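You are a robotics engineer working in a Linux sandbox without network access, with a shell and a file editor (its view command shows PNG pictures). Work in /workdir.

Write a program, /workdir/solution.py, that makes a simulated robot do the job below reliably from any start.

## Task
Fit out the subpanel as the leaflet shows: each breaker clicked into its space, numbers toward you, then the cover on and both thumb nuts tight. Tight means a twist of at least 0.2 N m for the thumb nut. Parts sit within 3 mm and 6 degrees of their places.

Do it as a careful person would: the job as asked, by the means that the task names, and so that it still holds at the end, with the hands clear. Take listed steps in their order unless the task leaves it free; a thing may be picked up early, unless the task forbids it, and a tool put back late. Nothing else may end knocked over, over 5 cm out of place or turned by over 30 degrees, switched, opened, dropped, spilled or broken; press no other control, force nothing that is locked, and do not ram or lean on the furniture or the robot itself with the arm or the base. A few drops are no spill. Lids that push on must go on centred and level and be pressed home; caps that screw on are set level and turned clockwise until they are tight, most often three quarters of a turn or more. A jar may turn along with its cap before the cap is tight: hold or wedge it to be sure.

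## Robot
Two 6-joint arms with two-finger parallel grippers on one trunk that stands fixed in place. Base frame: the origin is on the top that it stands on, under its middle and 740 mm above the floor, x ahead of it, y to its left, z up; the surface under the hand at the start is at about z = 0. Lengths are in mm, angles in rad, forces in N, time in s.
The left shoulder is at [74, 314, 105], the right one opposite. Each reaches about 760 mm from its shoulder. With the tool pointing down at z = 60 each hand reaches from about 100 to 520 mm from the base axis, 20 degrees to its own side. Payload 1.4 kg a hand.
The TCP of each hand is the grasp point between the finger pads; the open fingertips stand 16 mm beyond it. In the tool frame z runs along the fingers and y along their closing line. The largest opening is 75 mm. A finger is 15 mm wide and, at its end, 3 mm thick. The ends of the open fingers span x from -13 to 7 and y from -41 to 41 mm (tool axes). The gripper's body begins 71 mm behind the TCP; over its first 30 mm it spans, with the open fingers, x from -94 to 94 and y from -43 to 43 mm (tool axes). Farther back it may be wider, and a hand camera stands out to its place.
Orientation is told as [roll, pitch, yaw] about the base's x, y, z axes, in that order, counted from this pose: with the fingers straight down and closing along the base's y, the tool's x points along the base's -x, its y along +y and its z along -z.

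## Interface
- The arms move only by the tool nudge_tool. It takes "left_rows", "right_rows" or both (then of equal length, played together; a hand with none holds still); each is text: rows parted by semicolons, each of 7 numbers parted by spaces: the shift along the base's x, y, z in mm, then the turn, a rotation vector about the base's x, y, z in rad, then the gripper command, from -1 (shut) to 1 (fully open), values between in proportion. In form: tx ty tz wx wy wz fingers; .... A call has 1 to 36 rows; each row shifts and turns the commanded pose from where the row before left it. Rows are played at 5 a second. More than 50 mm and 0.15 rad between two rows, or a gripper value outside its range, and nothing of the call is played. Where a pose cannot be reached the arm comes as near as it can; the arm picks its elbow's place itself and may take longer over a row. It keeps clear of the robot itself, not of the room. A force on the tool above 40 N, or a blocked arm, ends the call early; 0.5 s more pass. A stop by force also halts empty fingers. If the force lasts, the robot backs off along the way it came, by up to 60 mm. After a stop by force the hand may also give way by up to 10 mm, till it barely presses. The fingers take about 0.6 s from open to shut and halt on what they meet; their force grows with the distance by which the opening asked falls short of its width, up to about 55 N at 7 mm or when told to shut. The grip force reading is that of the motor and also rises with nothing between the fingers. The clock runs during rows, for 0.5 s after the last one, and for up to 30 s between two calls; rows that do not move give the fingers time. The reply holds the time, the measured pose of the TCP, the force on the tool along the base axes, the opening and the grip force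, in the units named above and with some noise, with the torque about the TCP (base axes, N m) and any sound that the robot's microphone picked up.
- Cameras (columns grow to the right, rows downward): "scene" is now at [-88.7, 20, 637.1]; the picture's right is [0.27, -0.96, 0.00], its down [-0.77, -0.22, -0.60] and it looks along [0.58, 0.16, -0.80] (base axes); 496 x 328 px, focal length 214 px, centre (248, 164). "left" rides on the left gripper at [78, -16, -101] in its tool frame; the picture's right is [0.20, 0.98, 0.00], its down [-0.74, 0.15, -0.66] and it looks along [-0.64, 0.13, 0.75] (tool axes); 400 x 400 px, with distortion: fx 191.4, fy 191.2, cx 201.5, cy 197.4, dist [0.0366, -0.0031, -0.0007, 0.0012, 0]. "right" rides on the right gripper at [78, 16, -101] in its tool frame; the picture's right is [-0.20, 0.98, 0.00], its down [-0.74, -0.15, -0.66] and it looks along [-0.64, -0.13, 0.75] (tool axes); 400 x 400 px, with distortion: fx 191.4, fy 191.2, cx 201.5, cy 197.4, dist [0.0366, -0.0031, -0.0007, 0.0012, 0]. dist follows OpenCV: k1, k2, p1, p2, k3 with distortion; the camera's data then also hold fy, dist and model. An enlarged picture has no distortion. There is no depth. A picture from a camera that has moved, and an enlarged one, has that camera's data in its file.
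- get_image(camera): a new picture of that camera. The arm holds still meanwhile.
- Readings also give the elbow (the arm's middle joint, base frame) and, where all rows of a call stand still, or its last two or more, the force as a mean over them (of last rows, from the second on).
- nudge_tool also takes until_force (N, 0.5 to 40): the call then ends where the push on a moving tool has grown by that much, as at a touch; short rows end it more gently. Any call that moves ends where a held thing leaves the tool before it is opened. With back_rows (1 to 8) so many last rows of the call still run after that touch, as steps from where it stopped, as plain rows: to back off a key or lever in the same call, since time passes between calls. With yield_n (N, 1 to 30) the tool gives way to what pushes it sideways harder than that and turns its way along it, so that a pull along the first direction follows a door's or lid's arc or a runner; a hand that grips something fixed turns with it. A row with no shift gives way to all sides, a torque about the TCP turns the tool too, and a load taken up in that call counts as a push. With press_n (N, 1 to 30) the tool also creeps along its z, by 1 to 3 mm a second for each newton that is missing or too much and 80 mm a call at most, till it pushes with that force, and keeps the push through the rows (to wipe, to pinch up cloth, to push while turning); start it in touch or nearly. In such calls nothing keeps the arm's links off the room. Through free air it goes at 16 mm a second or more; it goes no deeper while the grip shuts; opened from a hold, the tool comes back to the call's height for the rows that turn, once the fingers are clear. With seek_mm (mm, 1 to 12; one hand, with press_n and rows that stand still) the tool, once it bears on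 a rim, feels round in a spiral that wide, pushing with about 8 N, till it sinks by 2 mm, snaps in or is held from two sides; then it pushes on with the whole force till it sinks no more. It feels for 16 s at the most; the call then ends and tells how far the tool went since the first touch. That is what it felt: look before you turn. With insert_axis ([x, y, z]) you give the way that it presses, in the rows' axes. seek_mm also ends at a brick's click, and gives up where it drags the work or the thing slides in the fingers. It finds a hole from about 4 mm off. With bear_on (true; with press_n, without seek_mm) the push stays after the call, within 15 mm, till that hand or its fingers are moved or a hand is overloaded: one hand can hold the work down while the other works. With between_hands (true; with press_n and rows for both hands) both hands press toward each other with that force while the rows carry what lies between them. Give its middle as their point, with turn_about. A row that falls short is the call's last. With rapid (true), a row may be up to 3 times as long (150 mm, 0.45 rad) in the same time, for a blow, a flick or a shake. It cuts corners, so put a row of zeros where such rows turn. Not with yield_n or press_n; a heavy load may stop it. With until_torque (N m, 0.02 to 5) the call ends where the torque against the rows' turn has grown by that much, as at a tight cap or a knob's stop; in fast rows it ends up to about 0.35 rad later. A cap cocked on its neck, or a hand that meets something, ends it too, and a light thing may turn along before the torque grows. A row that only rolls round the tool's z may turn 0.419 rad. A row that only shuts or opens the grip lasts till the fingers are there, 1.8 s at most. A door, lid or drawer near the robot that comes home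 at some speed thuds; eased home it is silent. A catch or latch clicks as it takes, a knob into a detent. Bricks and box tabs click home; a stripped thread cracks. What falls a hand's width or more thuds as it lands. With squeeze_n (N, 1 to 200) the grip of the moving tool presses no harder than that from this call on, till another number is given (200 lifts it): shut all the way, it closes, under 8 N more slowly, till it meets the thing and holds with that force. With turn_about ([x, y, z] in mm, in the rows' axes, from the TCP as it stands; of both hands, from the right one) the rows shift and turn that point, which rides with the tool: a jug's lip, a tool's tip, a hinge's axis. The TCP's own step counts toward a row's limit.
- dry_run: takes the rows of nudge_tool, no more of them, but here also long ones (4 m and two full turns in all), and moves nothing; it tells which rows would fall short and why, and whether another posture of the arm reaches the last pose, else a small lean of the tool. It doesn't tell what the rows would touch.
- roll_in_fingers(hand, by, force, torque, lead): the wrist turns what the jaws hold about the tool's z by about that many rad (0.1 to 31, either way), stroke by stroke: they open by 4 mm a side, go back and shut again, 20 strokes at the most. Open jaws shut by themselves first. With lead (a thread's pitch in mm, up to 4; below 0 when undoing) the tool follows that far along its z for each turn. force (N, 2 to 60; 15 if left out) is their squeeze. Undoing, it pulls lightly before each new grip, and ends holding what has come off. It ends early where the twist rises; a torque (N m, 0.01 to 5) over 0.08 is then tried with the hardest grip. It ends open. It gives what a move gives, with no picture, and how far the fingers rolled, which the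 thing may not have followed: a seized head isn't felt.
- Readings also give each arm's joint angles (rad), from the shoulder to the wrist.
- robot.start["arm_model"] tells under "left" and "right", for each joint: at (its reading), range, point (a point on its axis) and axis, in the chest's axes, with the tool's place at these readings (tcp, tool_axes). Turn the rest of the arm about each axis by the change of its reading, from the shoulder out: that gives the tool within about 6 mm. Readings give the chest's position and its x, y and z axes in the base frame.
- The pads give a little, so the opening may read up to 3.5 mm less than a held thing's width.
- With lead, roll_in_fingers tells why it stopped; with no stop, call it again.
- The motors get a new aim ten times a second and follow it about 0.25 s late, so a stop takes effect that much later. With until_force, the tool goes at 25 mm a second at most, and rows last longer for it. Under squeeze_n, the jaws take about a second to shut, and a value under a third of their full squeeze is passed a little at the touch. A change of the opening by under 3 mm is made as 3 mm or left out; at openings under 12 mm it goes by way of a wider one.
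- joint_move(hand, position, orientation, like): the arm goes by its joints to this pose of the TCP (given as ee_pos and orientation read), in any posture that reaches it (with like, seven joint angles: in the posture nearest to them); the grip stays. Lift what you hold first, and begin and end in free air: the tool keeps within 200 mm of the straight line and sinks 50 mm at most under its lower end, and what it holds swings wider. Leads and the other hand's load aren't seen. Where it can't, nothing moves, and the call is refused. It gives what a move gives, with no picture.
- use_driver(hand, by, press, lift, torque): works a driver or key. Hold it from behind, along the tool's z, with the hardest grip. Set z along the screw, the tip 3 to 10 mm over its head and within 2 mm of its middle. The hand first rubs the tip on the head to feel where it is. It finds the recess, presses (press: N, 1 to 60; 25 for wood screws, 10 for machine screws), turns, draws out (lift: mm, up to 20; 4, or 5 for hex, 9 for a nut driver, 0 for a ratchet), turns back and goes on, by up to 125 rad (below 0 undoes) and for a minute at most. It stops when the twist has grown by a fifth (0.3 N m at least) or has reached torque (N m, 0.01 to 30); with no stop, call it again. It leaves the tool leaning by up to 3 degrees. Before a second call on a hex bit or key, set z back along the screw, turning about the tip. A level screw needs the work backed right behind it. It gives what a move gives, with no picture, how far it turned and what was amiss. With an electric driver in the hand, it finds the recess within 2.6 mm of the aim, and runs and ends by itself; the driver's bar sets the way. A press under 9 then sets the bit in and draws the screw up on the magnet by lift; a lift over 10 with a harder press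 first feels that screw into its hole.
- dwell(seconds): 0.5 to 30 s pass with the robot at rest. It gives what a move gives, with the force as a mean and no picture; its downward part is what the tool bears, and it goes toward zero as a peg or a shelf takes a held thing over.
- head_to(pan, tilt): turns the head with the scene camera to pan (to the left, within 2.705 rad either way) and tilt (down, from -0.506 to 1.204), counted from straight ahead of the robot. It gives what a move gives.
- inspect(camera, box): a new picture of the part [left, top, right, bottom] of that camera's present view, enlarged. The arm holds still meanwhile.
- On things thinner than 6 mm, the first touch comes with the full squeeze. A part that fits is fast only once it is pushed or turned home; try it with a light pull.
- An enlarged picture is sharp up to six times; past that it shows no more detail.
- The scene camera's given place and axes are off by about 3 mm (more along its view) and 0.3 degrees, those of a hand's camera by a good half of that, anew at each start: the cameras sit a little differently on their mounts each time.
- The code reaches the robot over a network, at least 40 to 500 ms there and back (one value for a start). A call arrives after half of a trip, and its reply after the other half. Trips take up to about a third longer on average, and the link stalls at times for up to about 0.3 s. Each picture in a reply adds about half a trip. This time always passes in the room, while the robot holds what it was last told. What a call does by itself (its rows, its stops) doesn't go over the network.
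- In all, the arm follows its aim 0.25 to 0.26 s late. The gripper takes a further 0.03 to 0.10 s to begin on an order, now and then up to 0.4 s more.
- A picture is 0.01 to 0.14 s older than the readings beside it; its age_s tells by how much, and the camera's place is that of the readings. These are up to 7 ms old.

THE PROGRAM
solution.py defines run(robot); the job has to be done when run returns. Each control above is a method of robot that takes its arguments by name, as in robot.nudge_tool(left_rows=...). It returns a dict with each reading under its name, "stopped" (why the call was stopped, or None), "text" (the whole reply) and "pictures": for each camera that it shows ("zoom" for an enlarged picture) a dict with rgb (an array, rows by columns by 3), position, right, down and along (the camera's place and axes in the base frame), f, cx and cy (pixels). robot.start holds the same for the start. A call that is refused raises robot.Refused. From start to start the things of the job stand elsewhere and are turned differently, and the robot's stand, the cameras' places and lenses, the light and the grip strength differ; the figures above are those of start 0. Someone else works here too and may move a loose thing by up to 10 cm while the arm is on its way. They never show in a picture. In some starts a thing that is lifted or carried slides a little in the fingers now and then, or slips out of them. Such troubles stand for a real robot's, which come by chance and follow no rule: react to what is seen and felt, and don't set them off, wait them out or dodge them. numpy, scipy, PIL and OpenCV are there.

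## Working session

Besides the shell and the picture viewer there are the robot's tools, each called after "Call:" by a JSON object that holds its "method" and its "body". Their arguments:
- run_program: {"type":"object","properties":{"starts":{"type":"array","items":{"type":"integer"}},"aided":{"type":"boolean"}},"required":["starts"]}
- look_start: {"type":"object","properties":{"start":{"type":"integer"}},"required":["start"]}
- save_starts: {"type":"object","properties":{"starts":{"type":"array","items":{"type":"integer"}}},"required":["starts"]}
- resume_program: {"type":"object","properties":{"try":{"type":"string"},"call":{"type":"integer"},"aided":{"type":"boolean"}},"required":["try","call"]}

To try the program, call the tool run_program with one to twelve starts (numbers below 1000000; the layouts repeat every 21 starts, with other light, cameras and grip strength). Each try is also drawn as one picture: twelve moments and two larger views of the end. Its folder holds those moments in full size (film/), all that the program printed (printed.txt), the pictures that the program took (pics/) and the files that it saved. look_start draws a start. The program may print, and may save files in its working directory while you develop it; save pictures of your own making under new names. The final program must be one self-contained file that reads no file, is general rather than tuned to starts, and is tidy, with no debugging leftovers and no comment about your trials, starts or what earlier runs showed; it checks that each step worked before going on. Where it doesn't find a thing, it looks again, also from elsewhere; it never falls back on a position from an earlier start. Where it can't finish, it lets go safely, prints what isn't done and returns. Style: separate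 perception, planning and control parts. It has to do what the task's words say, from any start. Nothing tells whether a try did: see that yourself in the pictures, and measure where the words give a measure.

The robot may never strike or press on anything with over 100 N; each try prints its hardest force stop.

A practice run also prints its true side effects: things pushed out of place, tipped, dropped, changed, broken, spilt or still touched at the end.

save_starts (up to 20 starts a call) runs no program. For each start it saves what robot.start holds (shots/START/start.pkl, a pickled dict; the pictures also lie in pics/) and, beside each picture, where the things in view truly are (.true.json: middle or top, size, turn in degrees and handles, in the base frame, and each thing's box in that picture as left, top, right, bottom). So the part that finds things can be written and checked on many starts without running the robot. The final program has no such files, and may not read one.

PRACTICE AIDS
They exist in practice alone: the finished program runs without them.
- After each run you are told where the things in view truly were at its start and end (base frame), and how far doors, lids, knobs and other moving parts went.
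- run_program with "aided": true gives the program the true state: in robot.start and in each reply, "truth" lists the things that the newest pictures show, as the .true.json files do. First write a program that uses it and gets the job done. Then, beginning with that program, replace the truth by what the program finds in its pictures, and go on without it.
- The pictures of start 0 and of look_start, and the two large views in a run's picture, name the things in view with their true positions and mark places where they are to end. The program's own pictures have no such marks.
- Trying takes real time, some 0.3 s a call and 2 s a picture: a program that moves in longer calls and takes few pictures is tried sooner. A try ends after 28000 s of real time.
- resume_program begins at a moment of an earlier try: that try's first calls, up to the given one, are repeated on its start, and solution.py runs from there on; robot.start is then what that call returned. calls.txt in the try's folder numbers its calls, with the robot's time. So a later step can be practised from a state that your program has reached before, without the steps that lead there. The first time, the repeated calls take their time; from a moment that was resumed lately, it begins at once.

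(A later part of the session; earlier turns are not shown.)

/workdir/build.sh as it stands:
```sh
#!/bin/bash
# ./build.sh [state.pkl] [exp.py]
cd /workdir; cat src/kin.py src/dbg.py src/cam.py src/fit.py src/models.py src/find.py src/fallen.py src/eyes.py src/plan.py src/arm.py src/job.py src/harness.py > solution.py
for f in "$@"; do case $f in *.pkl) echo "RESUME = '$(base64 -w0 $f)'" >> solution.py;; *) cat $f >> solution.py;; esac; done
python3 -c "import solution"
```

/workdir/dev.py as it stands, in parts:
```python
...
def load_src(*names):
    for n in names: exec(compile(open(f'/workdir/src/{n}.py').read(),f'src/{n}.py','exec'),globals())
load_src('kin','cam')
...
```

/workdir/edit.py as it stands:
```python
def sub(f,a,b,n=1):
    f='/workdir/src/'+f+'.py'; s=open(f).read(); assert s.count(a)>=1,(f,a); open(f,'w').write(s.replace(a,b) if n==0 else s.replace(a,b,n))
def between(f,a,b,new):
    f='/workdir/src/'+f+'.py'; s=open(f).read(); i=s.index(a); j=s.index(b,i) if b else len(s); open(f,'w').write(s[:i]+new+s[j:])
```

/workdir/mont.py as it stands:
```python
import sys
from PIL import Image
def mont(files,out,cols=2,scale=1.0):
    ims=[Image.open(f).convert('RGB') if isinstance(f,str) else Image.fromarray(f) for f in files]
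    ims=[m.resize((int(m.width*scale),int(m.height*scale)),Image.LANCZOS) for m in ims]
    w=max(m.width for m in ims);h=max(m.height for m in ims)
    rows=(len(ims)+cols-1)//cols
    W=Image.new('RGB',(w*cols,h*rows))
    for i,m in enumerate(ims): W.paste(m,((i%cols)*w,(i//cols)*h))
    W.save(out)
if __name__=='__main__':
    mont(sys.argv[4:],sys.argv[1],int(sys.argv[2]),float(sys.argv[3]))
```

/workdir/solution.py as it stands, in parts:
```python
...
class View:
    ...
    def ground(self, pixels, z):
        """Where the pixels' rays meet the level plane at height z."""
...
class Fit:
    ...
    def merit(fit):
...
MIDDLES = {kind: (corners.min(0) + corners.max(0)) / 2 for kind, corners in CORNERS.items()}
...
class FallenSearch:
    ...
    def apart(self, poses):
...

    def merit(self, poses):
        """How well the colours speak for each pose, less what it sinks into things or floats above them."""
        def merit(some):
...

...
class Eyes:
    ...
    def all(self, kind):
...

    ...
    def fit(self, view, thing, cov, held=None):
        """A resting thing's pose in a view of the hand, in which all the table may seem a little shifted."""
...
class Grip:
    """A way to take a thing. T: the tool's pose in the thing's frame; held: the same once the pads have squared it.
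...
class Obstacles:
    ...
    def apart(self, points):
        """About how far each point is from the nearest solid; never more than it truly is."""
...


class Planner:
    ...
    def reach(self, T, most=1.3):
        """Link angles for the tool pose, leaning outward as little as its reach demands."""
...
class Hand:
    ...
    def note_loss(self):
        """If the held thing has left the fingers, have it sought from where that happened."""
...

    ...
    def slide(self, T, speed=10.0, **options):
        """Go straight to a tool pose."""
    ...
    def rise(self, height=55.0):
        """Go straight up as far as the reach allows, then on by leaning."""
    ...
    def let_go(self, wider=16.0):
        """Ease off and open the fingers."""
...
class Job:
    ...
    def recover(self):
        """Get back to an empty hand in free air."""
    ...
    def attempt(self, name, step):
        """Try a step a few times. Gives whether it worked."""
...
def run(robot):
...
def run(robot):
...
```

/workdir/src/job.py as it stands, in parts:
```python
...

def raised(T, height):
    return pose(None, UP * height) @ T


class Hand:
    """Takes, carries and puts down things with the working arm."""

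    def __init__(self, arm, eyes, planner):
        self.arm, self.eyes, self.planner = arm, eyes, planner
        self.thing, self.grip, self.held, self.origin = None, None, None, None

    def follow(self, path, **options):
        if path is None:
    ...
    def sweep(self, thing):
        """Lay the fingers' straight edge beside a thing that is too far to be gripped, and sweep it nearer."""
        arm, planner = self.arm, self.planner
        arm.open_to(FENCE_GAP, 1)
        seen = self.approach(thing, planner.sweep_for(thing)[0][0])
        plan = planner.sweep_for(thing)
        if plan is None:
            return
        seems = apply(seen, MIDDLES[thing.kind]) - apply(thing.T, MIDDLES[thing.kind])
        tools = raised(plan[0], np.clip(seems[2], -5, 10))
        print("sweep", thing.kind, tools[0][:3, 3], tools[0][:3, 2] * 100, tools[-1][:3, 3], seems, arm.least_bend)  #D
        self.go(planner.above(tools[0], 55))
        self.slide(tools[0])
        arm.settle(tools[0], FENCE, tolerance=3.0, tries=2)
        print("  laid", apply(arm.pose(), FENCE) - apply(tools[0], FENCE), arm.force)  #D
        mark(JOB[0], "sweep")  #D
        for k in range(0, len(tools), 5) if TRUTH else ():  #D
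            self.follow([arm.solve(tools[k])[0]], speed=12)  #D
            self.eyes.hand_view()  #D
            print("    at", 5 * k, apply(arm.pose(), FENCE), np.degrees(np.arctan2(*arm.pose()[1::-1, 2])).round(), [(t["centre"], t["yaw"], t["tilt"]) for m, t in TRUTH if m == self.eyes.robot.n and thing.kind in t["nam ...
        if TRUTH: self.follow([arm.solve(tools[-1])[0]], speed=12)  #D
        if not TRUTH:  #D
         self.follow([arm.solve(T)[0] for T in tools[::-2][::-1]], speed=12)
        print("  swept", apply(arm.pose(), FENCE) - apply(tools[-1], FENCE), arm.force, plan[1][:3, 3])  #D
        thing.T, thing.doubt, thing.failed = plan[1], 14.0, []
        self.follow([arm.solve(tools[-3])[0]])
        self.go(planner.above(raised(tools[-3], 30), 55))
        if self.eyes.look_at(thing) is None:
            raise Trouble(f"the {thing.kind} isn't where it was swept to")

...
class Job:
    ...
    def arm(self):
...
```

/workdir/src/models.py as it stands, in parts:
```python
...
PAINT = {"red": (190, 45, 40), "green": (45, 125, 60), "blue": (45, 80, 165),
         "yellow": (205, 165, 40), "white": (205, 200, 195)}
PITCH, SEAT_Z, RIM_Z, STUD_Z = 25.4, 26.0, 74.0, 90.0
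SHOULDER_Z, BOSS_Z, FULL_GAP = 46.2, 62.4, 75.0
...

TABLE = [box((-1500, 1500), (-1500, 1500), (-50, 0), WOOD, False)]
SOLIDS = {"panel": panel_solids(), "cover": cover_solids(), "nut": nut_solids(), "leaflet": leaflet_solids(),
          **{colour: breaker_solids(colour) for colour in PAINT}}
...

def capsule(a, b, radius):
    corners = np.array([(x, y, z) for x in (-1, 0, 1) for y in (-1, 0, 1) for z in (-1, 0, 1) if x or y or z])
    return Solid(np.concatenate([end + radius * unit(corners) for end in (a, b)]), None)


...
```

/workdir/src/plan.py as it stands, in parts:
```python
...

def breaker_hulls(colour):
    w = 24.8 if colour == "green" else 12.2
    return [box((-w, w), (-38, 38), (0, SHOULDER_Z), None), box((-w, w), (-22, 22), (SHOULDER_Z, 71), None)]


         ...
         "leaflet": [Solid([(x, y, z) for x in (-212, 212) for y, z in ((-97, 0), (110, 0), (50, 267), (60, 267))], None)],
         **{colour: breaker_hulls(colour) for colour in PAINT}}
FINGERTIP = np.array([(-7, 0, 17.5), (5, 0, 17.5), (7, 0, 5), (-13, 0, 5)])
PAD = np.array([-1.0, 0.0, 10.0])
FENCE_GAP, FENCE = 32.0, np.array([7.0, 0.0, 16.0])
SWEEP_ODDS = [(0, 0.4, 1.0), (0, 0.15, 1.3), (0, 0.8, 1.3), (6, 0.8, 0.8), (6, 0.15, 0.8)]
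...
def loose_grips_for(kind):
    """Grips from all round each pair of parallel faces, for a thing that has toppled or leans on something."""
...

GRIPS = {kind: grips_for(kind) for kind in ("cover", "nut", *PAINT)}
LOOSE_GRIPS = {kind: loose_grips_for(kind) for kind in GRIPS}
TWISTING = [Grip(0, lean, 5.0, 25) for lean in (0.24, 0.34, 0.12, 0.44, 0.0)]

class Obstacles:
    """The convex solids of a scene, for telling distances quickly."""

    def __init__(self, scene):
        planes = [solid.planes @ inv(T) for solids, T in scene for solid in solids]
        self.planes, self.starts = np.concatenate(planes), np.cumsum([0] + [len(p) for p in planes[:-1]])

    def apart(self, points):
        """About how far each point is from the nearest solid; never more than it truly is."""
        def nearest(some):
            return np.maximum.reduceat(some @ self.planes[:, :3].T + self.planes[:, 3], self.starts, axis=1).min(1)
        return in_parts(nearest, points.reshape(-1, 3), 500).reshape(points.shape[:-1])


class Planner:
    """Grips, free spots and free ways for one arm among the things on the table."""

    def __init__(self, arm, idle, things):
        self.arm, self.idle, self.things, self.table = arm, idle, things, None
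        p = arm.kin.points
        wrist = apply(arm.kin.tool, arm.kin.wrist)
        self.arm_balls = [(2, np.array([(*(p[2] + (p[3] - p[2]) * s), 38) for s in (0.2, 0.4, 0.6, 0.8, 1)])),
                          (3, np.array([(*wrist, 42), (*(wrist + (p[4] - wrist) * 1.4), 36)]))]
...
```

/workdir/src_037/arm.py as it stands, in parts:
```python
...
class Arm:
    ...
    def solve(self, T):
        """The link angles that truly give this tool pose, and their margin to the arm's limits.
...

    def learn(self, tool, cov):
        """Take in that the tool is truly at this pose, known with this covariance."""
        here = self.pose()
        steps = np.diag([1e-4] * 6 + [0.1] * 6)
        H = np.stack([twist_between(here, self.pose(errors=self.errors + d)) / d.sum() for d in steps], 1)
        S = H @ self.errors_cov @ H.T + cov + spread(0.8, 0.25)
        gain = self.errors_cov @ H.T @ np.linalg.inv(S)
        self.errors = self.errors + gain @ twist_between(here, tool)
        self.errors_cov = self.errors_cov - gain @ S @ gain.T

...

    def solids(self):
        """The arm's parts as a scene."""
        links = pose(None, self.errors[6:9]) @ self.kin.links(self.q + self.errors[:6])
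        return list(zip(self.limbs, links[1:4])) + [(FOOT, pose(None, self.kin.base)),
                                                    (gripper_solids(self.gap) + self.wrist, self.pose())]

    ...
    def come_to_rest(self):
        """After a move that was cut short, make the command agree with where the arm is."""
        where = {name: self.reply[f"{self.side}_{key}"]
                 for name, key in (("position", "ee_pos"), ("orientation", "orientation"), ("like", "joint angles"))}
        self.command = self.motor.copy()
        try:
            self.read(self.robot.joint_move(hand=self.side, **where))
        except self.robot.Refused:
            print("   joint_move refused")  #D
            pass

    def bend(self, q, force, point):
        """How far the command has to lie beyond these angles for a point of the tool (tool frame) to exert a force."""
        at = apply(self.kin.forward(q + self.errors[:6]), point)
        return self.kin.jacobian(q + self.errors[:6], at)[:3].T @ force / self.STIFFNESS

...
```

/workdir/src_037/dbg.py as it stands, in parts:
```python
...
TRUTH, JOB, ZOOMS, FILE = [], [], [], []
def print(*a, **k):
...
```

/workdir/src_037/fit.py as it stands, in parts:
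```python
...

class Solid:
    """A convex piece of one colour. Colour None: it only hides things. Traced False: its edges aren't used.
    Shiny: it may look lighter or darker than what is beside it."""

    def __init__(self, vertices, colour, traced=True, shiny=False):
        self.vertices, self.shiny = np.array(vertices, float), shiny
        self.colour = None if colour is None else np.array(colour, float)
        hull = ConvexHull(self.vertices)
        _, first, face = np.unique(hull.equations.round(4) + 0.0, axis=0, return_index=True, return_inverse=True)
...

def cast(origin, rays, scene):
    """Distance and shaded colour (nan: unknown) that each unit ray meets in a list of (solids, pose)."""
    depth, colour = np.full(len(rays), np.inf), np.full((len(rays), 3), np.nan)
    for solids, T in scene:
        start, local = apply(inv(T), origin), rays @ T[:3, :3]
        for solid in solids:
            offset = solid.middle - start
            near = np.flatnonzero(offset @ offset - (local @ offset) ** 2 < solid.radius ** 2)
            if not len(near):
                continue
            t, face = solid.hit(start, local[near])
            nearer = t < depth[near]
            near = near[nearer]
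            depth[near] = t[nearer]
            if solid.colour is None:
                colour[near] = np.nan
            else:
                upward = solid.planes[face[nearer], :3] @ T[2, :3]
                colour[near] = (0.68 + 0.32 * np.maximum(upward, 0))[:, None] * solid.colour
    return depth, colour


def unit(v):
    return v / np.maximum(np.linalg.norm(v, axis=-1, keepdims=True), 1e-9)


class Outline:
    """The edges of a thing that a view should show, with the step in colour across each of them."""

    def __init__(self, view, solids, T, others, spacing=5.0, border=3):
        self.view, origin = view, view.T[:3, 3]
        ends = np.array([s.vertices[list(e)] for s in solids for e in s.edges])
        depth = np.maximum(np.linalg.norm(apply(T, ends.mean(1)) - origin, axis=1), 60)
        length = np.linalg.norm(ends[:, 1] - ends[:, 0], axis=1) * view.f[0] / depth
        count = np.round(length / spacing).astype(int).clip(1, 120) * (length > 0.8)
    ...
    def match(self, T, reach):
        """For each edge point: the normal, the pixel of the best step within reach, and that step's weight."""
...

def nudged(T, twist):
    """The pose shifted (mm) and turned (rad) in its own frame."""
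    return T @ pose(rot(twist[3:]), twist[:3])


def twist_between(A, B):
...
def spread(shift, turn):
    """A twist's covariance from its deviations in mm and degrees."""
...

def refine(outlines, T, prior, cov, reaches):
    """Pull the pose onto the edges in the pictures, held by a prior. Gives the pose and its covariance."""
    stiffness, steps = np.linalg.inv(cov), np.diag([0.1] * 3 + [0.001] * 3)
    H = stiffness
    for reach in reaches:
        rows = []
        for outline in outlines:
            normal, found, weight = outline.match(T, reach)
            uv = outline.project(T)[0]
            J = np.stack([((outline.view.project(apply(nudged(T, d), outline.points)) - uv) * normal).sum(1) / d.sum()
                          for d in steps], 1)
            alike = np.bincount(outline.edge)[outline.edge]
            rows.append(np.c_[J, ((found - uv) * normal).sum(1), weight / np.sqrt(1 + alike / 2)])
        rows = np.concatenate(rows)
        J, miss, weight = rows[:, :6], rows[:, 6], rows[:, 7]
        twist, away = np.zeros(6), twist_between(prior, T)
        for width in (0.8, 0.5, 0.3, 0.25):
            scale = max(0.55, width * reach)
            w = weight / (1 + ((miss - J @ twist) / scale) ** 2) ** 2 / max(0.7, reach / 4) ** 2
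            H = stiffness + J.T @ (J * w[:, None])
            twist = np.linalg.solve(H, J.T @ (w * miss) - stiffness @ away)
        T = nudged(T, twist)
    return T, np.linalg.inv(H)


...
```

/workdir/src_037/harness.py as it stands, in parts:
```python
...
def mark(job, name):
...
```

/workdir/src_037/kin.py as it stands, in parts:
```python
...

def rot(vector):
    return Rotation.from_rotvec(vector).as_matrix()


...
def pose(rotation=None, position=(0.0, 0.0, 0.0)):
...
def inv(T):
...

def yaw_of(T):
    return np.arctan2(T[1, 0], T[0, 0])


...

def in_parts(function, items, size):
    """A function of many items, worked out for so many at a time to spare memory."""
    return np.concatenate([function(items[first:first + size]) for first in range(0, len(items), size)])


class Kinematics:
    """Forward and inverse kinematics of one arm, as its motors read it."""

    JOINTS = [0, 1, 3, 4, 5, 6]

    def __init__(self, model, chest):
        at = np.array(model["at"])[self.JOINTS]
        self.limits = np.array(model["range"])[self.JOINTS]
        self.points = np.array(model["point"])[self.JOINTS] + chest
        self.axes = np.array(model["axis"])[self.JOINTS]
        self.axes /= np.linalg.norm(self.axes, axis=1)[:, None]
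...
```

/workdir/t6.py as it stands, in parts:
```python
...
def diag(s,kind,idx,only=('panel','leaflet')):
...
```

```bash
cd /workdir && sed -n 300,600p src/plan.py
```

```text
            return grip.cost + 0.6 * np.hypot(*tool[:2, 2]) + 0.6 * abs(tool[2, 1]) + max(grip.T[2, 2] + 0.6, 0) - 0.12 * least

        def possible(chosen):
            if upright(thing.T):
                yield from self.takes(kind, thing.T, filter(chosen, untried(grips or GRIPS[kind])), obstacles, rise=rise)
            if grips is None and (thing.propped or not upright(thing.T)):
                loose = LOOSE_GRIPS[kind] + (pinches(thing.T) if kind == "nut" else [])
                loose = untried(grip for grip in loose if chosen(grip) and handy(thing.T @ grip.T))
                yield from sorted(self.takes(kind, thing.T, loose, obstacles, rise=rise), key=awkwardness)

        def aimed_at(grip):
            return thing.aim is not None and grip.is_like(thing.aim, 0.22)

        kind, rise, robot, cramped = thing.kind, 35.0 if thing.propped else 15.0, self.obstacles(self.things), []
        yield from possible(aimed_at)
        for grip in possible(lambda grip: not aimed_at(grip)):
            while cramped and grip.cost > cramped[0].cost + 0.6:
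                yield cramped.pop(0)
            if room(grip, robot) > 22:
                yield grip
            else:
                cramped.append(grip)
        yield from cramped

    def on_table(self, xy):
        """How far points lie inside the table's outline."""
        return -(xy @ self.table[:, :2].T + self.table[:, 2]).max(-1)

    def spots(self, thing, goal_yaw, rest):
        """Free poses on the table to which a thing could be moved, the handiest first."""
        xy, base, yaw = GRID[::7, ::7].reshape(-1, 2), self.arm.kin.base[:2], yaw_of(thing.T)
        xy = xy[(self.on_table(xy) > (110 if thing.kind == "cover" else 70)) & (np.linalg.norm(xy - base, axis=1) < 620)]
        places = np.c_[xy, np.zeros(len(xy))]
        remote = np.linalg.norm(xy - thing.T[:2, 3], axis=1) + 2 * np.abs(np.linalg.norm(xy - base, axis=1) - 380)
        obstacles, balls, found = self.obstacles([thing]), load_balls(thing.kind), []
        for turn in yaw + np.r_[wrap(goal_yaw - yaw) * np.array([0, 0.5, 1]), -0.5, 0.5] if upright(thing.T) else TURNS:
            T = flat_pose(0, 0, turn) @ rest
            rooms = (obstacles.apart(apply(T, balls[:, :3]) + places[:, None]) - balls[:, 3]).min(1)
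            costs = remote + 60 * abs(wrap(goal_yaw - turn)) * upright(rest) - 4 * np.minimum(rooms, 55)
            found += [(cost, pose(None, place) @ T) for cost, place, room in zip(costs, places, rooms) if room > 20]
        return [T for _, T in sorted(found, key=lambda spot: spot[0])]

    def spot_for(self, thing, holds, grips, goal_yaw, suits=lambda T: True):
        """One of the holds (grip, tool pose on the thing) and a spot to let the thing go: where it stands upright
        and one of the grips can follow, or else where it can be stood up further."""
        obstacles, kind = self.obstacles([thing]), thing.kind
        for release in RELEASES[kind][:1] if upright(thing.T) else RELEASES[kind] + [lying(kind, thing.T[:3, :3])]:
            rest = settled(kind, release, 0.45)
            level_holds = list(islice(((grip, held) for grip, held in holds if self.is_level(release @ held, grip)), 6))
            following = grips if upright(rest) else self.righting_grips(kind, rest) if level_holds else []
            for T in self.spots(thing, goal_yaw, release)[:700] if level_holds and following else ():
                grip = next((g for g, held in level_holds if self.allows(T @ held, g.opening, obstacles, room=8)), None)
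                if grip and suits(T) and next(self.takes(kind, settled(kind, T, 0.45), following, obstacles, 14), None):
                    return grip, T
        return None

    def is_level(self, tool, grip):
        """Whether the fingers open about level in this pose, and the hand stays above the table."""
        if abs(tool[2, 1]) > 0.2 or tool[2, 2] > -0.25:
            return False
        balls = hand_balls(grip.opening, self.arm.camera[:3, 3])
        return (apply(tool, balls[:, :3])[:, 2] - balls[:, 3] > np.where(balls[:, 2] < -15, 8, 0)).all()

    def righting_grips(self, kind, rest):
        """Grips on a thing that has toppled with which the hand can tip it well toward upright."""
        steepest = -np.cos(np.arccos(rest[2, 2]) - 0.55)
        grips = (grip for grip in LOOSE_GRIPS[kind] if grip.T[2, 2] < steepest and (rest @ grip.T)[2, 2] < -0.6
                 and self.is_level(rest @ grip.T, grip) and self.own_room(kind, rest, grip) > 1)
        return list(islice(grips, 12))

    def goal_grips(self, thing, goal):
        """The grips with which a thing can be set at its goal."""
        obstacles = self.obstacles([thing])
        goals = [goal @ flat_pose(0, 0, turn) for turn in (TURNS if thing.kind == "nut" else [0])]
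        return [grip for grip in GRIPS[thing.kind]
                if grip.steady and any(self.allows(T @ grip.T, grip.opening, obstacles, 25, 3) for T in goals)]

    def stroke(self, nut, seat, held, gap):
        """The longest clockwise turn that the tool can give a nut round its seat: the nut's poses along it."""
        obstacles, runs = self.obstacles([nut]), [[]]
        poses = [seat @ flat_pose(0, 0, turn) for turn in np.arange(0, 2 * np.pi, 0.1)]
        for T, (q, margin) in sorted(((T, self.arm.solve(T @ held)) for T in poses), key=lambda step: self.arm.roll(step[1][0])):
            if margin > 0.04 and abs(q[5]) < 1.8 and self.clearance(q, gap, obstacles, tips=False)[0] > 5:
                runs[-1].append(T)
            else:
                runs.append([])
        return max(runs, key=len)

    def staging(self, thing, goal_grips, goal_yaw, suits=lambda T: True):
        """A grip and a spot that bring a thing a step nearer to being taken with one of the goal grips."""
        grips = list(islice(self.picks(thing, self.obstacles([thing])), 6 if upright(thing.T) else None))
        following = goal_grips if upright(thing.T) else GRIPS[thing.kind][:60]
        return self.spot_for(thing, [(grip, grip.held) for grip in grips], following, goal_yaw, suits)

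    def next_move(self, thing, goal):
        """What to take next, with which grip, and where to put it down on the way (None: carry it to its goal)."""
        grips = self.goal_grips(thing, goal)
        direct = grips and upright(thing.T) and next(self.picks(thing, self.obstacles([thing]), grips), None)
        if direct:
            return thing, direct, None
        staged = self.staging(thing, grips, yaw_of(goal))
        if staged:
            return thing, *staged
        for grip in islice(self.picks(thing, self.obstacles(self.loose())), 3):
            tool = thing.T @ grip.T
            move = self.making_room(thing, [tool, self.above(tool, 55)], grip.opening, yaw_of(goal))
            if move:
                return move
        return None

    def loose(self):
        return [thing for thing in self.things if thing.kind in GRIPS and not thing.fitted]

    def making_room(self, thing, tools, gap, goal_yaw):
        """A move that takes one of a thing's loose neighbours well out of the way of these tool poses."""
        path = [self.arm.solve(T)[0] for T in tools]

        def room(kind, T):
            return self.clearance(path, gap, Obstacles([(HULLS[kind], T)]), table=False).min()

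        for other in sorted(self.loose(), key=lambda other: room(other.kind, other.T)):
            if other is not thing and room(other.kind, other.T) < 8:
                steady = [grip for grip in GRIPS[other.kind] if grip.steady]
                staged = self.staging(other, steady, goal_yaw, lambda T: room(other.kind, T) > 30)
                if staged:
                    return other, *staged
        return None

    def fingertip_poses(self, point):
        """Tool poses, steepest first, that put the shut fingers' tip on a point."""
        out = point - self.arm.kin.base
        for lean in np.arange(0.1, 1.15, 0.1):
            for roll in (0, 0.8, -0.8, 1.2, -1.2, 1.5, -1.5, 1.8, -1.8):
                R = rot(UP * np.arctan2(out[1], out[0])) @ rot([0, -lean, 0]) @ TOOL_DOWN @ rot(UP * roll)
                yield pose(R, point - R @ FINGERTIP[(FINGERTIP @ R[2]).argmin()])

    def way_left(self, obstacles):
        """For each point of the table, how far the cover's middle has to go from there round the obstacles to be handy."""
        xy = GRID[::4, ::4]
        free = (obstacles.apart(np.dstack([xy, np.full(xy.shape[:2], 2)])) > 85) & (self.on_table(xy) > 70)
        left = np.where(free & (np.linalg.norm(xy - self.arm.kin.base[:2], axis=2) < 450), 0, 1e4)
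        steps = 4 * CELL * np.hypot(*np.mgrid[-2:3, -2:3])
        for _ in range(40):
            left = np.minimum(left, grey_erosion(left, structure=-steps) + np.where(free, 0, 150))
        return RegularGridInterpolator((xy[:, 0, 0], xy[0, :, 1]), left, bounds_error=False, fill_value=1e4)

    def drag_for(self, cover):
        """A tool pose with its fingertips in the cover's slot, and the shift that best draws the cover within reach."""
        obstacles, base = self.obstacles([cover]), self.arm.kin.base
        own, balls = Obstacles([(SOLIDS["cover"], cover.T)]), hand_balls(0, self.arm.camera[:3, 3])
        least = balls[:, 3] + np.where(balls[:, 2] < -50, 8, -4)
        rim = np.array([(x, y, 2) for x, y, _, _ in load_balls("cover") if abs(x) > 134 or abs(y) > 94])
        at_first = obstacles.apart(apply(cover.T, rim)).min()
        wrists = np.array([apply(Grip(turn, 0.3, 4.0, 53).T, self.arm.kin.wrist) for turn in (0, np.pi)])
        way_left, options = self.way_left(obstacles), []
        for x in (-70, -50, -25, 0, 25, 50, 70):
            tools = [T for y in (0, -9, 9) for T in self.fingertip_poses(apply(cover.T, [x, y, 3.5]))
                     if (own.apart(apply(T, balls[:, :3])) > least).all() and self.allows(T, 0, obstacles, room=10)]
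            tools = sorted(tools, key=lambda T: T[2, 2])[:8]
            for angle in np.arange(36) * np.pi / 18 if tools else ():
                way = np.array([np.cos(angle), np.sin(angle), 0])
                paths = np.array([dragged(cover.T, (x + slide, 0, 0), way, 220) for slide in np.sign(x) * np.array([5, 25])])
                room = obstacles.apart(rim @ paths[..., :3, :3].swapaxes(-1, -2) + paths[..., None, :3, 3]).min((0, 2))
                fine = (room >= np.minimum(16, at_first - 1 + np.arange(len(room)))) & (self.on_table(paths[0, :, :2, 3]) > 80)
                for n in range(4, len(room) if fine.all() else fine.argmin(), 2):
                    far = np.linalg.norm((apply(paths[0, n], wrists) - base)[:, :2], axis=1).min()
                    far = 0.5 * max(far, 400) + way_left(paths[0, n, :2, 3])[0]
                    options.append((far - 0.7 * min(room[n], 60) + 0.5 * n + 150 * tools[0][2, 2], tools, way * (10 * n + 10)))
        for _, tools, shift in sorted(options, key=lambda option: option[0]):
            for T in tools:
                if all(self.allows(pose(None, shift * s) @ T, 0, obstacles, room=10) for s in (1, 0.75, 0.5, 0.25)):
                    return T, shift
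        return None

    def fences(self, thing, side, hook):
        """Tool poses, the farthest first, that lay the fingers' straight edge beside a thing, turned toward it by hook."""
        middle = apply(thing.T, MIDDLES[thing.kind]) * [1, 1, 0]
        out = middle - self.arm.kin.base
        heading = rot(UP * (np.arctan2(out[1], out[0]) + side * hook))
        rim = (footprint(thing.kind, thing.T) - middle) @ heading
        for past in np.arange(rim[:, 0].max() + 12, 8, -3):
            for lean, low in ((1.15, 6), (1.25, 10), (1.33, 13), (1.36, 18))[:1 if thing.kind == "nut" else None]:
                R = heading @ rot([0, -lean, 0]) @ TOOL_DOWN @ rot(UP * side * np.pi / 2)
                tip = middle + heading @ [past, side * ((side * rim[:, 1]).min() - 12), low + FENCE_GAP / 2 + 4]
                yield pose(R, tip - R @ FENCE)

    def sweep_for(self, thing, ignore=()):
        """The tool poses that best sweep a far thing nearer, and its pose after that. None: nothing is gained."""
        obstacles, kind, base, best = self.obstacles([thing, *ignore]), thing.kind, self.arm.kin.base, (0.0, None)
        if apply(thing.T, CORNERS[kind])[:, 2].min() > 6 or np.linalg.norm(thing.T[:3, 3] - base) < 480:
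            return None
        rim = apply(inv(thing.T), footprint(kind, thing.T)[::3] + 2 * UP)
        for side, hook in product((-1, 1), np.arange(-0.3, 0.7, 0.1)):
            tool = next((T for T in self.fences(thing, side, hook) if self.allows(T, FENCE_GAP, obstacles)), None)
            for inward, bend in product((-0.1, 0.05, 0.2, 0.35), (0.0015, 0.003, 0.005)) if tool is not None else ():
                tools = sweeping(tool, side, inward, bend)
                path, margins = zip(*(self.arm.solve(T) for T in tools))
                fine = (np.array(margins) > 0.03) & (self.clearance(path, FENCE_GAP, obstacles, tips=False) > 5)
                tools = tools[:np.argmin([*fine, False])]
                paths = [swept(kind, thing.T, tools, *odds) for odds in SWEEP_ODDS] if len(tools) else [[thing.T]]
                paths = np.array([path[:min(map(len, paths))] for path in paths])
                points = rim @ paths[..., :3, :3].swapaxes(-1, -2) + paths[..., None, :3, 3]
                room = np.minimum(obstacles.apart(points), self.on_table(points[..., :2]) - 10).min((0, 2))
                radii = np.linalg.norm(points - base, axis=3)
                far = (radii.mean(2) + radii.min(2)).max(0) / 2
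                fine = (np.minimum.accumulate(room) > min(15, room[0] - 1)) & (far < far[0] - 5)
                worth = fine * (far[0] - far.clip(470)) * (1 + room.clip(0, 60) / 60)
                if worth.max() > best[0]:
                    best = worth.max(), (tools[:worth.argmax() + 1], paths[0, worth.argmax()])
        return best[1]

    def room_to_sweep(self, thing, goal):
        """A move that takes a loose neighbour out of the way, if the thing could then be swept nearer."""
        plan = self.sweep_for(thing, [other for other in self.loose() if other.kind != "cover"])
        return plan and self.making_room(thing, [self.above(plan[0][0], 55), *plan[0][::4]], FENCE_GAP, yaw_of(goal))

    def route(self, start, goal, gap, load=None, ignore=()):
        """Link angles to pass through from start to goal: a roomy way, unless a tight one is much shorter."""
        obstacles = self.obstacles(ignore)
        tight = self.way(start, goal, gap, load, obstacles, 10.0)
        if tight is None or length([start, *tight]) < 150:
            return tight
        roomy = self.way(start, goal, gap, load, obstacles, 22.0)
        return roomy if roomy and length([start, *roomy]) < length([start, *tight]) + 250 else tight

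    def way(self, start, goal, gap, load, obstacles, room):
        """Link angles to pass through from start to goal, keeping room round the arm. None: no way found."""
        ends, limits = np.array([start, goal]), self.arm.kin.limits
        at_ends = self.clearance(ends, gap, obstacles, load)

        def free(a, b):
            path = np.linspace(a, b, int(length([a, b]) / 14) + 2)
            away = np.linalg.norm((path[:, None] - ends) * LEVERS, axis=2)
            needed = np.minimum(room, (at_ends - 1 + 0.12 * away).min(1))
            return (self.clearance(path, gap, obstacles, load) >= needed).all()

        def lifted(q):
            T = self.arm.pose(q)
            inward = unit((self.arm.kin.base - T[:3, 3]) * [1, 1, 0])
            found = [self.reach(pose(None, UP * up + inward * back) @ T)
                     for back in (0, 70, 140) for up in (40, 90, 150, 220)]
            return [q] + [v for v in found if v is not None and free(q, v)]

        if free(start, goal):
            return [goal]
        firsts, lasts = lifted(start), lifted(goal)
        for a, b in sorted(((a, b) for a in firsts for b in lasts), key=lambda v: length([start, *v, goal])):
            if free(a, b):
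                return [v for v in (a, b) if v is not start and v is not goal] + [goal]
        random, ways = np.random.default_rng(0), []
        for width in np.linspace(0.3, 1.3, 180):
            aside = random.normal([0, -0.3, 0, 0, 0, 0], [0.15, 0.4, 0.4, 0.4, 0.3, 0.3])
            via = np.clip(start + (goal - start) * random.uniform() + width * aside, limits[:, 0] + 0.1, limits[:, 1] - 0.1)
            if self.arm.solve(self.arm.pose(via))[1] > 0.05:
                a = next((v for v in firsts if free(v, via)), None)
                b = None if a is None else next((v for v in lasts if free(via, v)), None)
                if b is not None:
                    ways.append([v for v in (a, via, b) if v is not start and v is not goal] + [goal])
            if len(ways) > 3:
                break
        return min(ways, key=lambda way: length([start] + way), default=None)
```

```bash
cd /workdir && cp -r src src_038 && cat edit.py && cat > tidy1.py <<'EOF'
from edit import sub, between
import re
def read(n): return open(f"src/{n}.py").read()
def write(n, s): open(f"src/{n}.py", "w").write(s)
def cut(n, a, b):
    s = read(n); i = s.index(a); j = s.index(b, i + 1) if b else len(s)
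    write(n, s[:i] + s[j:]); return s[i:j].rstrip("\n") + "\n"

# imports go into the head
for n in "kin cam fit models find fallen eyes plan arm job".split():
    write(n, "".join(l for l in read(n).splitlines(True) if not re.match(r"(import|from) \S+", l)).lstrip("\n"))
write("head", '''"""Fits out the subpanel: seven breakers clicked into their spaces, the cover on, both thumb nuts tight.

Geometry:   poses, convex solids and the arm's kinematics.
Models:     the shapes of the parts, and how they lie on the table.
Perception: finds the parts by colour and fits their models to the edges in the pictures.
Planning:   grips, free spots, ways to draw far parts nearer, and free ways for the arm.
Control:    the arm's moves, the hand's skills, and the steps of the job with their checks.

Lengths are in mm, angles in rad, forces in N. A pose is a 4 x 4 matrix, a twist a shift and a rotation vector.
"""
from contextlib import suppress
from copy import copy
from functools import partial
from itertools import islice, product

import cv2
import numpy as np
from scipy.interpolate import RegularGridInterpolator
from scipy.ndimage import grey_erosion
from scipy.spatial import ConvexHull
from scipy.spatial.transform import Rotation
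''')
# geometry
solids = cut("fit", "class Solid:", "def cast(")
unit = cut("fit", "def unit(", "class Outline")
twists = cut("fit", "def nudged(", "def refine(")
capsule = cut("models", "def capsule(", "MAST = ")
obstacles = cut("plan", "class Obstacles", "class Planner")
raised = cut("job", "def raised(", "class Hand")
sub("kin", "def rot(vector)", unit + "\n\ndef rot(vector)")
sub("kin", "def yaw_of(", raised + "\n\ndef yaw_of(")
sub("kin", "def in_parts(", twists + "\n\ndef in_parts(")
sub("kin", "class Kinematics:", solids + "\n\n" + capsule + "\n\n" + obstacles + "\n\nclass Kinematics:")
# models
hulls = cut("plan", "def breaker_hulls", "FINGERTIP = ")
funcs, table = hulls.split("HULLS = ")
sub("models", "TABLE = [box", funcs + "TABLE = [box")
robot = cut("models", "MAST = ", None)
write("models", read("models").rstrip("\n") + "\n")
sub("models", "WOOD, False)]\nSOLIDS", "WOOD, False)]\n" + robot + "\n# Each kind of thing as the cameras see it, and as the arm has to keep clear of it.\nSOLIDS")
sub("models", "for colour in PAINT}}\n\n\nCORNERS", "for colour in PAINT}}\nHULLS = " + table + "CORNERS")
sub("models", "PITCH, SEAT_Z, RIM_Z", 'PARTS = ("cover", "nut", *PAINT)\nPITCH, SEAT_Z, RIM_Z')
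sub("fallen", 'for kind in ("cover", "nut", *PAINT)}', "for kind in PARTS}")
sub("plan", 'for kind in ("cover", "nut", *PAINT)}', "for kind in PARTS}")
sub("plan", "loose_grips_for(kind) for kind in GRIPS}", "loose_grips_for(kind) for kind in PARTS}")
sub("plan", "thing.kind in GRIPS and", "thing.kind in PARTS and")
sub("eyes", "thing.kind in GRIPS and", "thing.kind in PARTS and")
# arm
between("arm", "    def learn(", "    def solids(", '''    def sensitivity(self):
        """The twist of the tool for a unit of each of the arm's errors."""
        here, steps = self.pose(), np.diag([1e-4] * 6 + [0.1] * 6)
        return np.stack([twist_between(here, self.pose(errors=self.errors + d)) / d.sum() for d in steps], 1)

    def learn(self, tool, cov):
        """Take in that the tool is truly at this pose, known with this covariance."""
        H = self.sensitivity()
        S = H @ self.errors_cov @ H.T + cov + spread(0.8, 0.25)
        gain = self.errors_cov @ H.T @ np.linalg.inv(S)
        self.errors = self.errors + gain @ twist_between(self.pose(), tool)
        self.errors_cov = self.errors_cov - gain @ S @ gain.T

    def doubt(self):
        """The covariance of the tool's pose."""
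        H = self.sensitivity()
        return H @ self.errors_cov @ H.T + spread(1.5, 0.4)

''')
between("arm", "        try:\n            self.read(self.robot.joint_move", "    def bend(", '''        with suppress(self.robot.Refused):
            self.read(self.robot.joint_move(hand=self.side, **where))

''')
between("job", '        mark(JOB[0], "sweep")', '        print("  swept"', "        self.follow([arm.solve(T)[0] for T in tools[::-2][::-1]], speed=12)\n")
EOF
python3 tidy1.py && sed -i 's#cat src/kin.py src/dbg.py#cat src/head.py src/kin.py src/dbg.py#' build.sh && ./build.sh && grep -n "def sweep(self" -A26 src/job.py && cat dev.py | head -40; python3 -c "import pyflakes; print('pyflakes')"; python3 -c "import pycodestyle; print('pcs')"
```

```text
def sub(f,a,b,n=1):
    f='/workdir/src/'+f+'.py'; s=open(f).read(); assert s.count(a)>=1,(f,a); open(f,'w').write(s.replace(a,b) if n==0 else s.replace(a,b,n))
def between(f,a,b,new):
    f='/workdir/src/'+f+'.py'; s=open(f).read(); i=s.index(a); j=s.index(b,i) if b else len(s); open(f,'w').write(s[:i]+new+s[j:])
242:    def sweep(self, thing):
243-        """Lay the fingers' straight edge beside a thing that is too far to be gripped, and sweep it nearer."""
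244-        arm, planner = self.arm, self.planner
245-        arm.open_to(FENCE_GAP, 1)
246-        seen = self.approach(thing, planner.sweep_for(thing)[0][0])
247-        plan = planner.sweep_for(thing)
248-        if plan is None:
249-            return
250-        seems = apply(seen, MIDDLES[thing.kind]) - apply(thing.T, MIDDLES[thing.kind])
251-        tools = raised(plan[0], np.clip(seems[2], -5, 10))
252-        print("sweep", thing.kind, tools[0][:3, 3], tools[0][:3, 2] * 100, tools[-1][:3, 3], seems, arm.least_bend)  #D
253-        self.go(planner.above(tools[0], 55))
254-        self.slide(tools[0])
255-        arm.settle(tools[0], FENCE, tolerance=3.0, tries=2)
256-        print("  laid", apply(arm.pose(), FENCE) - apply(tools[0], FENCE), arm.force)  #D
257-        self.follow([arm.solve(T)[0] for T in tools[::-2][::-1]], speed=12)
258-        print("  swept", apply(arm.pose(), FENCE) - apply(tools[-1], FENCE), arm.force, plan[1][:3, 3])  #D
259-        thing.T, thing.doubt, thing.failed = plan[1], 14.0, []
260-        self.follow([arm.solve(tools[-3])[0]])
261-        self.go(planner.above(raised(tools[-3], 30), 55))
262-        if self.eyes.look_at(thing) is None:
263-            raise Trouble(f"the {thing.kind} isn't where it was swept to")
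264-
265-    def put_away(self):
266-        """Put the held thing down wherever there is room for it."""
267-        found = self.planner.spot_for(self.thing, [(self.grip, inv(self.held))], GRIPS[self.thing.kind][:60], yaw_of(self.origin))
268-        self.put_down(self.origin if found is None else found[1])
import json, glob, pickle, os, sys
from PIL import Image
def load_src(*names):
    for n in names: exec(compile(open(f'/workdir/src/{n}.py').read(),f'src/{n}.py','exec'),globals())
load_src('kin','cam')

from mont import mont
def lv(path):
    d=json.load(open(path.replace('.png','.json'))); d['rgb']=np.array(Image.open(path).convert('RGB')); return View(d)
def truth(s):
    out={}
    for t in json.load(open(f'/workdir/shots/{s%21}/pics/000_scene.true.json'))['things']:
        out.setdefault(t['name'],[]).append(flat_pose(t['centre'][0],t['centre'][1],np.radians(t['yaw'])))
    return out
def ortho(v,T,z,xr,yr,k=3,grid=20):
    xs=np.arange(xr[0],xr[1],1/k); ys=np.arange(yr[1],yr[0],-1/k)
    X,Y=np.meshgrid(xs,ys); P=apply(T,np.stack([X,Y,np.full_like(X,z)],-1))
    uv=v.project(P).astype(np.float32)
    im=cv2.remap(v.rgb,uv[...,0],uv[...,1],cv2.INTER_CUBIC)
    if grid:
        for x in range(int(np.ceil(xr[0]/grid))*grid,xr[1],grid):
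            c=int((x-xr[0])*k); cv2.line(im,(c,0),(c,8),(0,255,0)); cv2.putText(im,str(x),(c-8,18),0,0.33,(0,255,0))
        for y in range(int(np.ceil(yr[0]/grid))*grid,yr[1],grid):
            c=int((yr[1]-y)*k); cv2.line(im,(0,c),(8,c),(0,255,0)); cv2.putText(im,str(y),(10,c+3),0,0.33,(0,255,0))
    return im
load_src('fit','models','dbg','find','fallen','eyes','arm','plan','job','harness')
def draw(v,o,T,k=2,im=None):
    im=cv2.resize(v.rgb,None,fx=k,fy=k,interpolation=cv2.INTER_CUBIC) if im is None else im
    if len(o)==0: return im
    uv=o.project(T)[0]; n,f,w=o.match(T,2.5); miss=np.abs(((f-uv)*n).sum(1))
    for p,a,m in zip(uv,w,miss):
        cv2.circle(im,tuple(np.round(((p+.5)*k-.5)*4).astype(int)),4,(0,255,0) if a>.3 and m<1 else (255,255,0) if a>.3 else (255,0,255),-1,cv2.LINE_AA,2)
    return im
CAM_IN_TOOL={'left':pose(rot(np.radians([-34.4,-27.96,74.7])),(78.0,-16.3,-100.5)),'right':pose(rot(np.radians([-29.53,-36.22,96.83])),(77.6,15.9,-101.4))}
class Fake:
    class Refused(Exception): pass
    def __init__(s,start): s.start=start
def offline(path):
    st=pickle.loads(zlib.decompress(open(path,'rb').read()))
    job=restore(Fake(st['start']),st)Traceback (most recent call last):
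  File "<string>", line 1, in <module>
    import pyflakes; print('pyflakes')
    ^^^^^^^^^^^^^^^
ModuleNotFoundError: No module named 'pyflakes'
Traceback (most recent call last):
  File "<string>", line 1, in <module>
    import pycodestyle; print('pcs')
    ^^^^^^^^^^^^^^^^^^
ModuleNotFoundError: No module named 'pycodestyle'
```

```bash
cd /workdir && sed -i "s/^load_src('kin','cam')/load_src('head','kin','cam')/" dev.py && cat > tidy2.py <<'EOF'
from edit import sub, between
sub("job", "arm, goal = self.arm, self.planner.reach(T)", "arm, goal = self.arm, None if T is None else self.planner.reach(T)")
sub("job", '''            except (Trouble, self.robot.Refused) as trouble:
                print(f"Trouble with freeing the hand: {trouble}.")''', '''            except Exception as trouble:
                if not isinstance(trouble, Trouble): print(traceback.format_exc())  #D
                print(f"Trouble with freeing the hand: {trouble}.")''')
between("job", "    def attempt(self", "def run(robot)", '''    def attempt(self, name, step):
        """Try a step a few times, whatever goes wrong in it. Gives whether it worked."""
        for _ in range(9):
            try:
                print("=== %s  t=%.0f" % (name, self.arm.reply["time_s"]))  #D
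                step()
                return True
            except Exception as trouble:
                if not isinstance(trouble, Trouble): print(traceback.format_exc())  #D
                print(f"Trouble with {name}: {trouble}.")
                self.recover()
        return False

    def withdraw(self):
        """Set down whatever is held, and leave the hand open and high above the table."""
        hand = self.hand
        hand.note_loss()
        if hand.thing is not None:
            with suppress(Trouble):
                hand.slide(raised(self.arm.pose(), -hand.thing.T[2, 3]), speed=5, until_force=10)
        hand.let_go()
        hand.rise(90)

    def carry_out(self):
        steps = list(self.steps())
        while self.done < len(steps) and self.attempt(*steps[self.done]):
            self.done += 1
            mark(self, "step%d" % self.done)  #D
        if self.hand is not None:
            self.attempt("clearing the hand", self.withdraw)
        left = [name for name, _ in steps[self.done:]]
        print(f"Not done: {', '.join(left)}." if left else "Done.")


''')
sub("job", "SPACES = [", "# The leaflet's plan: each breaker's colour and the middle of its space or spaces.\nSPACES = [")
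sub("find", "PALETTE = {", "# Each colour's shares of red and green, their spread, and its brightness.\nPALETTE = {")
sub("find", 'CLUES = {', "# The colours that give each kind of thing away, their height over the table, and the size of their patch.\nCLUES = {")
sub("find", "each colour of the palette (red and green share, spread, brightness).", "each colour of the palette.")
sub("plan", "FINGERTIP = ", "# Places on the fingers in the tool frame: their tip's corners, the pads' middle, and the end of their straight edge.\nFINGERTIP = ")
sub("plan", "SWEEP_ODDS = ", "# How a sweep may turn out: by how much the edge ends short, its friction, and the spread of the thing's weight.\nSWEEP_ODDS = ")
sub("plan", "LEVERS = ", "# About how far the arm's parts go for a radian of each joint, and the outer sides of the fully open fingers.\nLEVERS = ")
sub("arm", "    DRAG = ", "    # For each joint: how far friction holds it behind its command, its play, and its stiffness in N mm / rad.\n    DRAG = ")
sub("arm", "        self.errors = np.zeros(12)", "        self.errors = np.zeros(12)  # offsets of the six joints, of the base and of the tool")
sub("models", "PITCH, SEAT_Z, RIM_Z", "\n# Heights count from the table, those of a breaker from its own foot.\nPITCH, SEAT_Z, RIM_Z")
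EOF
python3 tidy2.py && cat > final.py <<'EOF'
"""Builds the final solution.py from src without the debug lines."""
import ast, re, builtins, collections
SECTIONS = [("Geometry", ["kin"]), ("Models", ["models"]), ("Perception", ["cam", "fit", "find", "fallen", "eyes"]),
            ("Planning", ["plan"]), ("Control", ["arm", "job"])]
def text(n): return "".join(l for l in open(f"/workdir/src/{n}.py") if not l.rstrip().endswith("#D")).strip("\n")
out = text("head")
for title, names in SECTIONS:
    out += "\n\n\n# " + "=" * 100 + f"\n# {title}\n# " + "=" * 100 + "\n\n" + "\n\n\n".join(text(n) for n in names)
out += "\n"
open("/workdir/solution.py", "w").write(out)
tree = ast.parse(out)
defined = set(); used = collections.Counter()
for node in ast.walk(tree):
    if isinstance(node, (ast.FunctionDef, ast.ClassDef)): defined.add(node.name)
    elif isinstance(node, ast.Name): defined.add(node.id) if isinstance(node.ctx, ast.Store) else used.update([node.id])
    elif isinstance(node, ast.Attribute): defined.add(node.attr) if isinstance(node.ctx, ast.Store) else used.update([node.attr])
    elif isinstance(node, ast.arg): defined.add(node.arg)
    elif isinstance(node, ast.alias): defined.add(node.asname or node.name)
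    elif isinstance(node, ast.ExceptHandler) and node.name: defined.add(node.name)
loads = {n.id for n in ast.walk(tree) if isinstance(n, ast.Name) and isinstance(n.ctx, ast.Load)}
print("undefined:", sorted(loads - defined - set(dir(builtins))))
print("unused:", sorted(d for d in defined if not used[d] and not d.startswith("_")))
for f in ast.walk(tree):
    if isinstance(f, ast.FunctionDef):
        st = {n.id for n in ast.walk(f) if isinstance(n, ast.Name) and isinstance(n.ctx, ast.Store)} | {a.arg for a in f.args.args}
        ld = {n.id for n in ast.walk(f) if isinstance(n, ast.Name) and isinstance(n.ctx, ast.Load)}
        if st - ld - {"_", "self"}: print("  unused in", f.name, st - ld - {"_", "self"})
lines = out.splitlines()
print(len(lines), "lines; longer than 130:", [i + 1 for i, l in enumerate(lines) if len(l) > 130])
print("prints:", [l.strip() for l in lines if "print(" in l and "footprint" not in l])
print("triple blank:", "\n\n\n\n" in out)
EOF
python3 final.py && time python3 -c "import solution" && awk 'length>130{print NR": "$0}' solution.py
```

```text
undefined: []
unused: ['ground', 'run']
  unused in fit_cover {'arm'}
2527 lines; longer than 130: [597, 770, 960, 970, 1113, 1254, 1286, 2283, 2347]
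prints: ['print(f"Trouble with freeing the hand: {trouble}.")', 'print(f"Trouble with {name}: {trouble}.")', 'print(f"Not done: {\', \'.join(left)}." if left else "Done.")']
triple blank: False
597:             self.weakest = min((np.average(share[axis == k], weights=weight[axis == k]) for k in (0, 1) if (axis == k).sum() > 15),
770:     return any((np.c_[apply(inv(S), points), [1, 1]] @ solid.planes.T < 0).all(1).any() for solids, S in scene for solid in solids)
960:             score[np.abs(apart[..., :3]).max((1, 2)) + np.linalg.norm(apart @ np.r_[MIDDLES[self.kind], 1], axis=1) / self.size < 0.4] = 0
970:         return (fit.count > 20) * (0.8 * fit.support + 0.2 * fit.weakest + 0.1 * np.log(np.clip(self.merit(fit.T[None])[0], 5, 80) / 20))
1113:         fits = [locate([view], SOLIDS["nut"], T, tumbling("nut", 2.5, 5), lambda _: others, 2) for T in [nut.T, *lookalikes("nut", nut.T)]]
1254:         grips += [Grip(turn, lean, 4.0, 25, cost=0.3) for turn in np.arange(48) * np.pi / 24 for lean in [*steep[::2], *leaning[:5], *inward]]
1286:     return [Grip(turn, lean, 3.0, 22, cost=1.0, frame=frame) for lean in (0.15, -0.1, 0.4, -0.35, 0.6) for turn in np.arange(24) * np.pi / 12]
2283:             tools = [self.panel.T @ flat_pose(0, 0, turn) @ pose(None, (x, 0, 0)) @ Grip(0, lean, 125, 0).T for turn in (0, np.pi)]
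2347:                         key=lambda thing: (not thing.propped, not thing.fallen, np.linalg.norm(thing.T[:3, 3] - self.arm.kin.base)))
real	0m1.479s
user	0m1.582s
sys	0m0.067s
```

```bash
cd /workdir && cat > tidy3.py <<'EOF'
from edit import sub, between
between("cam", "\n    def ground(", None, "")
sub("job", '''        hand, arm = self.hand, self.arm
        place = pose(None, (0, 0, RIM_Z))
''', '''        hand, place = self.hand, pose(None, (0, 0, RIM_Z))
''')
between("fit", "            self.weakest = min((", "\n\ndef settle", '''            ways = [axis == k for k in (0, 1) if (axis == k).sum() > 15]
            self.weakest = min((np.average(share[way], weights=weight[way]) for way in ways), default=self.support)
''')
sub("find", ".all(1).any() for solids, S in scene for solid in solids)", ".all(1).any()\n               for solids, S in scene for solid in solids)")
sub("fallen", "            score[np.abs(apart[..., :3]).max((1, 2)) + np.linalg.norm(apart @ np.r_[MIDDLES[self.kind], 1], axis=1) / self.size < 0.4] = 0\n",
"""            shifted = np.linalg.norm(apart @ np.r_[MIDDLES[self.kind], 1], axis=1) / self.size
            score[np.abs(apart[..., :3]).max((1, 2)) + shifted < 0.4] = 0
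""")
sub("fallen", "        return (fit.count > 20) * (0.8 * fit.support + 0.2 * fit.weakest + 0.1 * np.log(np.clip(self.merit(fit.T[None])[0], 5, 80) / 20))",
"""        colours = np.log(np.clip(self.merit(fit.T[None])[0], 5, 80) / 20)
        return (fit.count > 20) * (0.8 * fit.support + 0.2 * fit.weakest + 0.1 * colours)""")
sub("eyes", "lambda _: others, 2) for T in [nut.T,", "lambda _: others, 2)\n                for T in [nut.T,")
sub("plan", "cost=0.3) for turn in np.arange(48)", "cost=0.3)\n                  for turn in np.arange(48)")
sub("plan", "frame=frame) for lean in (0.15", "frame=frame)\n            for lean in (0.15")
sub("job", "Grip(0, lean, 125, 0).T for turn in (0, np.pi)]", "Grip(0, lean, 125, 0).T\n                     for turn in (0, np.pi)]")
sub("job", '''            thing = min((thing for thing in self.eyes.all(kind) if not thing.fitted),
                        key=lambda thing: (not thing.propped, not thing.fallen, np.linalg.norm(thing.T[:3, 3] - self.arm.kin.base)))
''', '''            loose, base = [thing for thing in self.eyes.all(kind) if not thing.fitted], self.arm.kin.base
            thing = min(loose, key=lambda thing: (not thing.propped, not thing.fallen, np.linalg.norm(thing.T[:3, 3] - base)))
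''')
EOF
python3 tidy3.py && python3 final.py && python3 -c "import solution" && grep -n -i -E "debug|trial|start [0-9]|run [0-9]|open\(|pickle|TODO" solution.py; cp solution.py final_039.py; cp -r src src_039; df -h /workdir | tail -1; free -g | head -2; tail -5 runs/033_start74/printed.txt
```

```text
undefined: []
unused: ['run']
2528 lines; longer than 130: []
prints: ['print(f"Trouble with freeing the hand: {trouble}.")', 'print(f"Trouble with {name}: {trouble}.")', 'print(f"Not done: {\', \'.join(left)}." if left else "Done.")']
triple blank: False
/dev/vda        252G  6.1G   76G   8% /
               total        used        free      shared  buff/cache   available
Mem:               3           0           3           0           0           3
Done.
```

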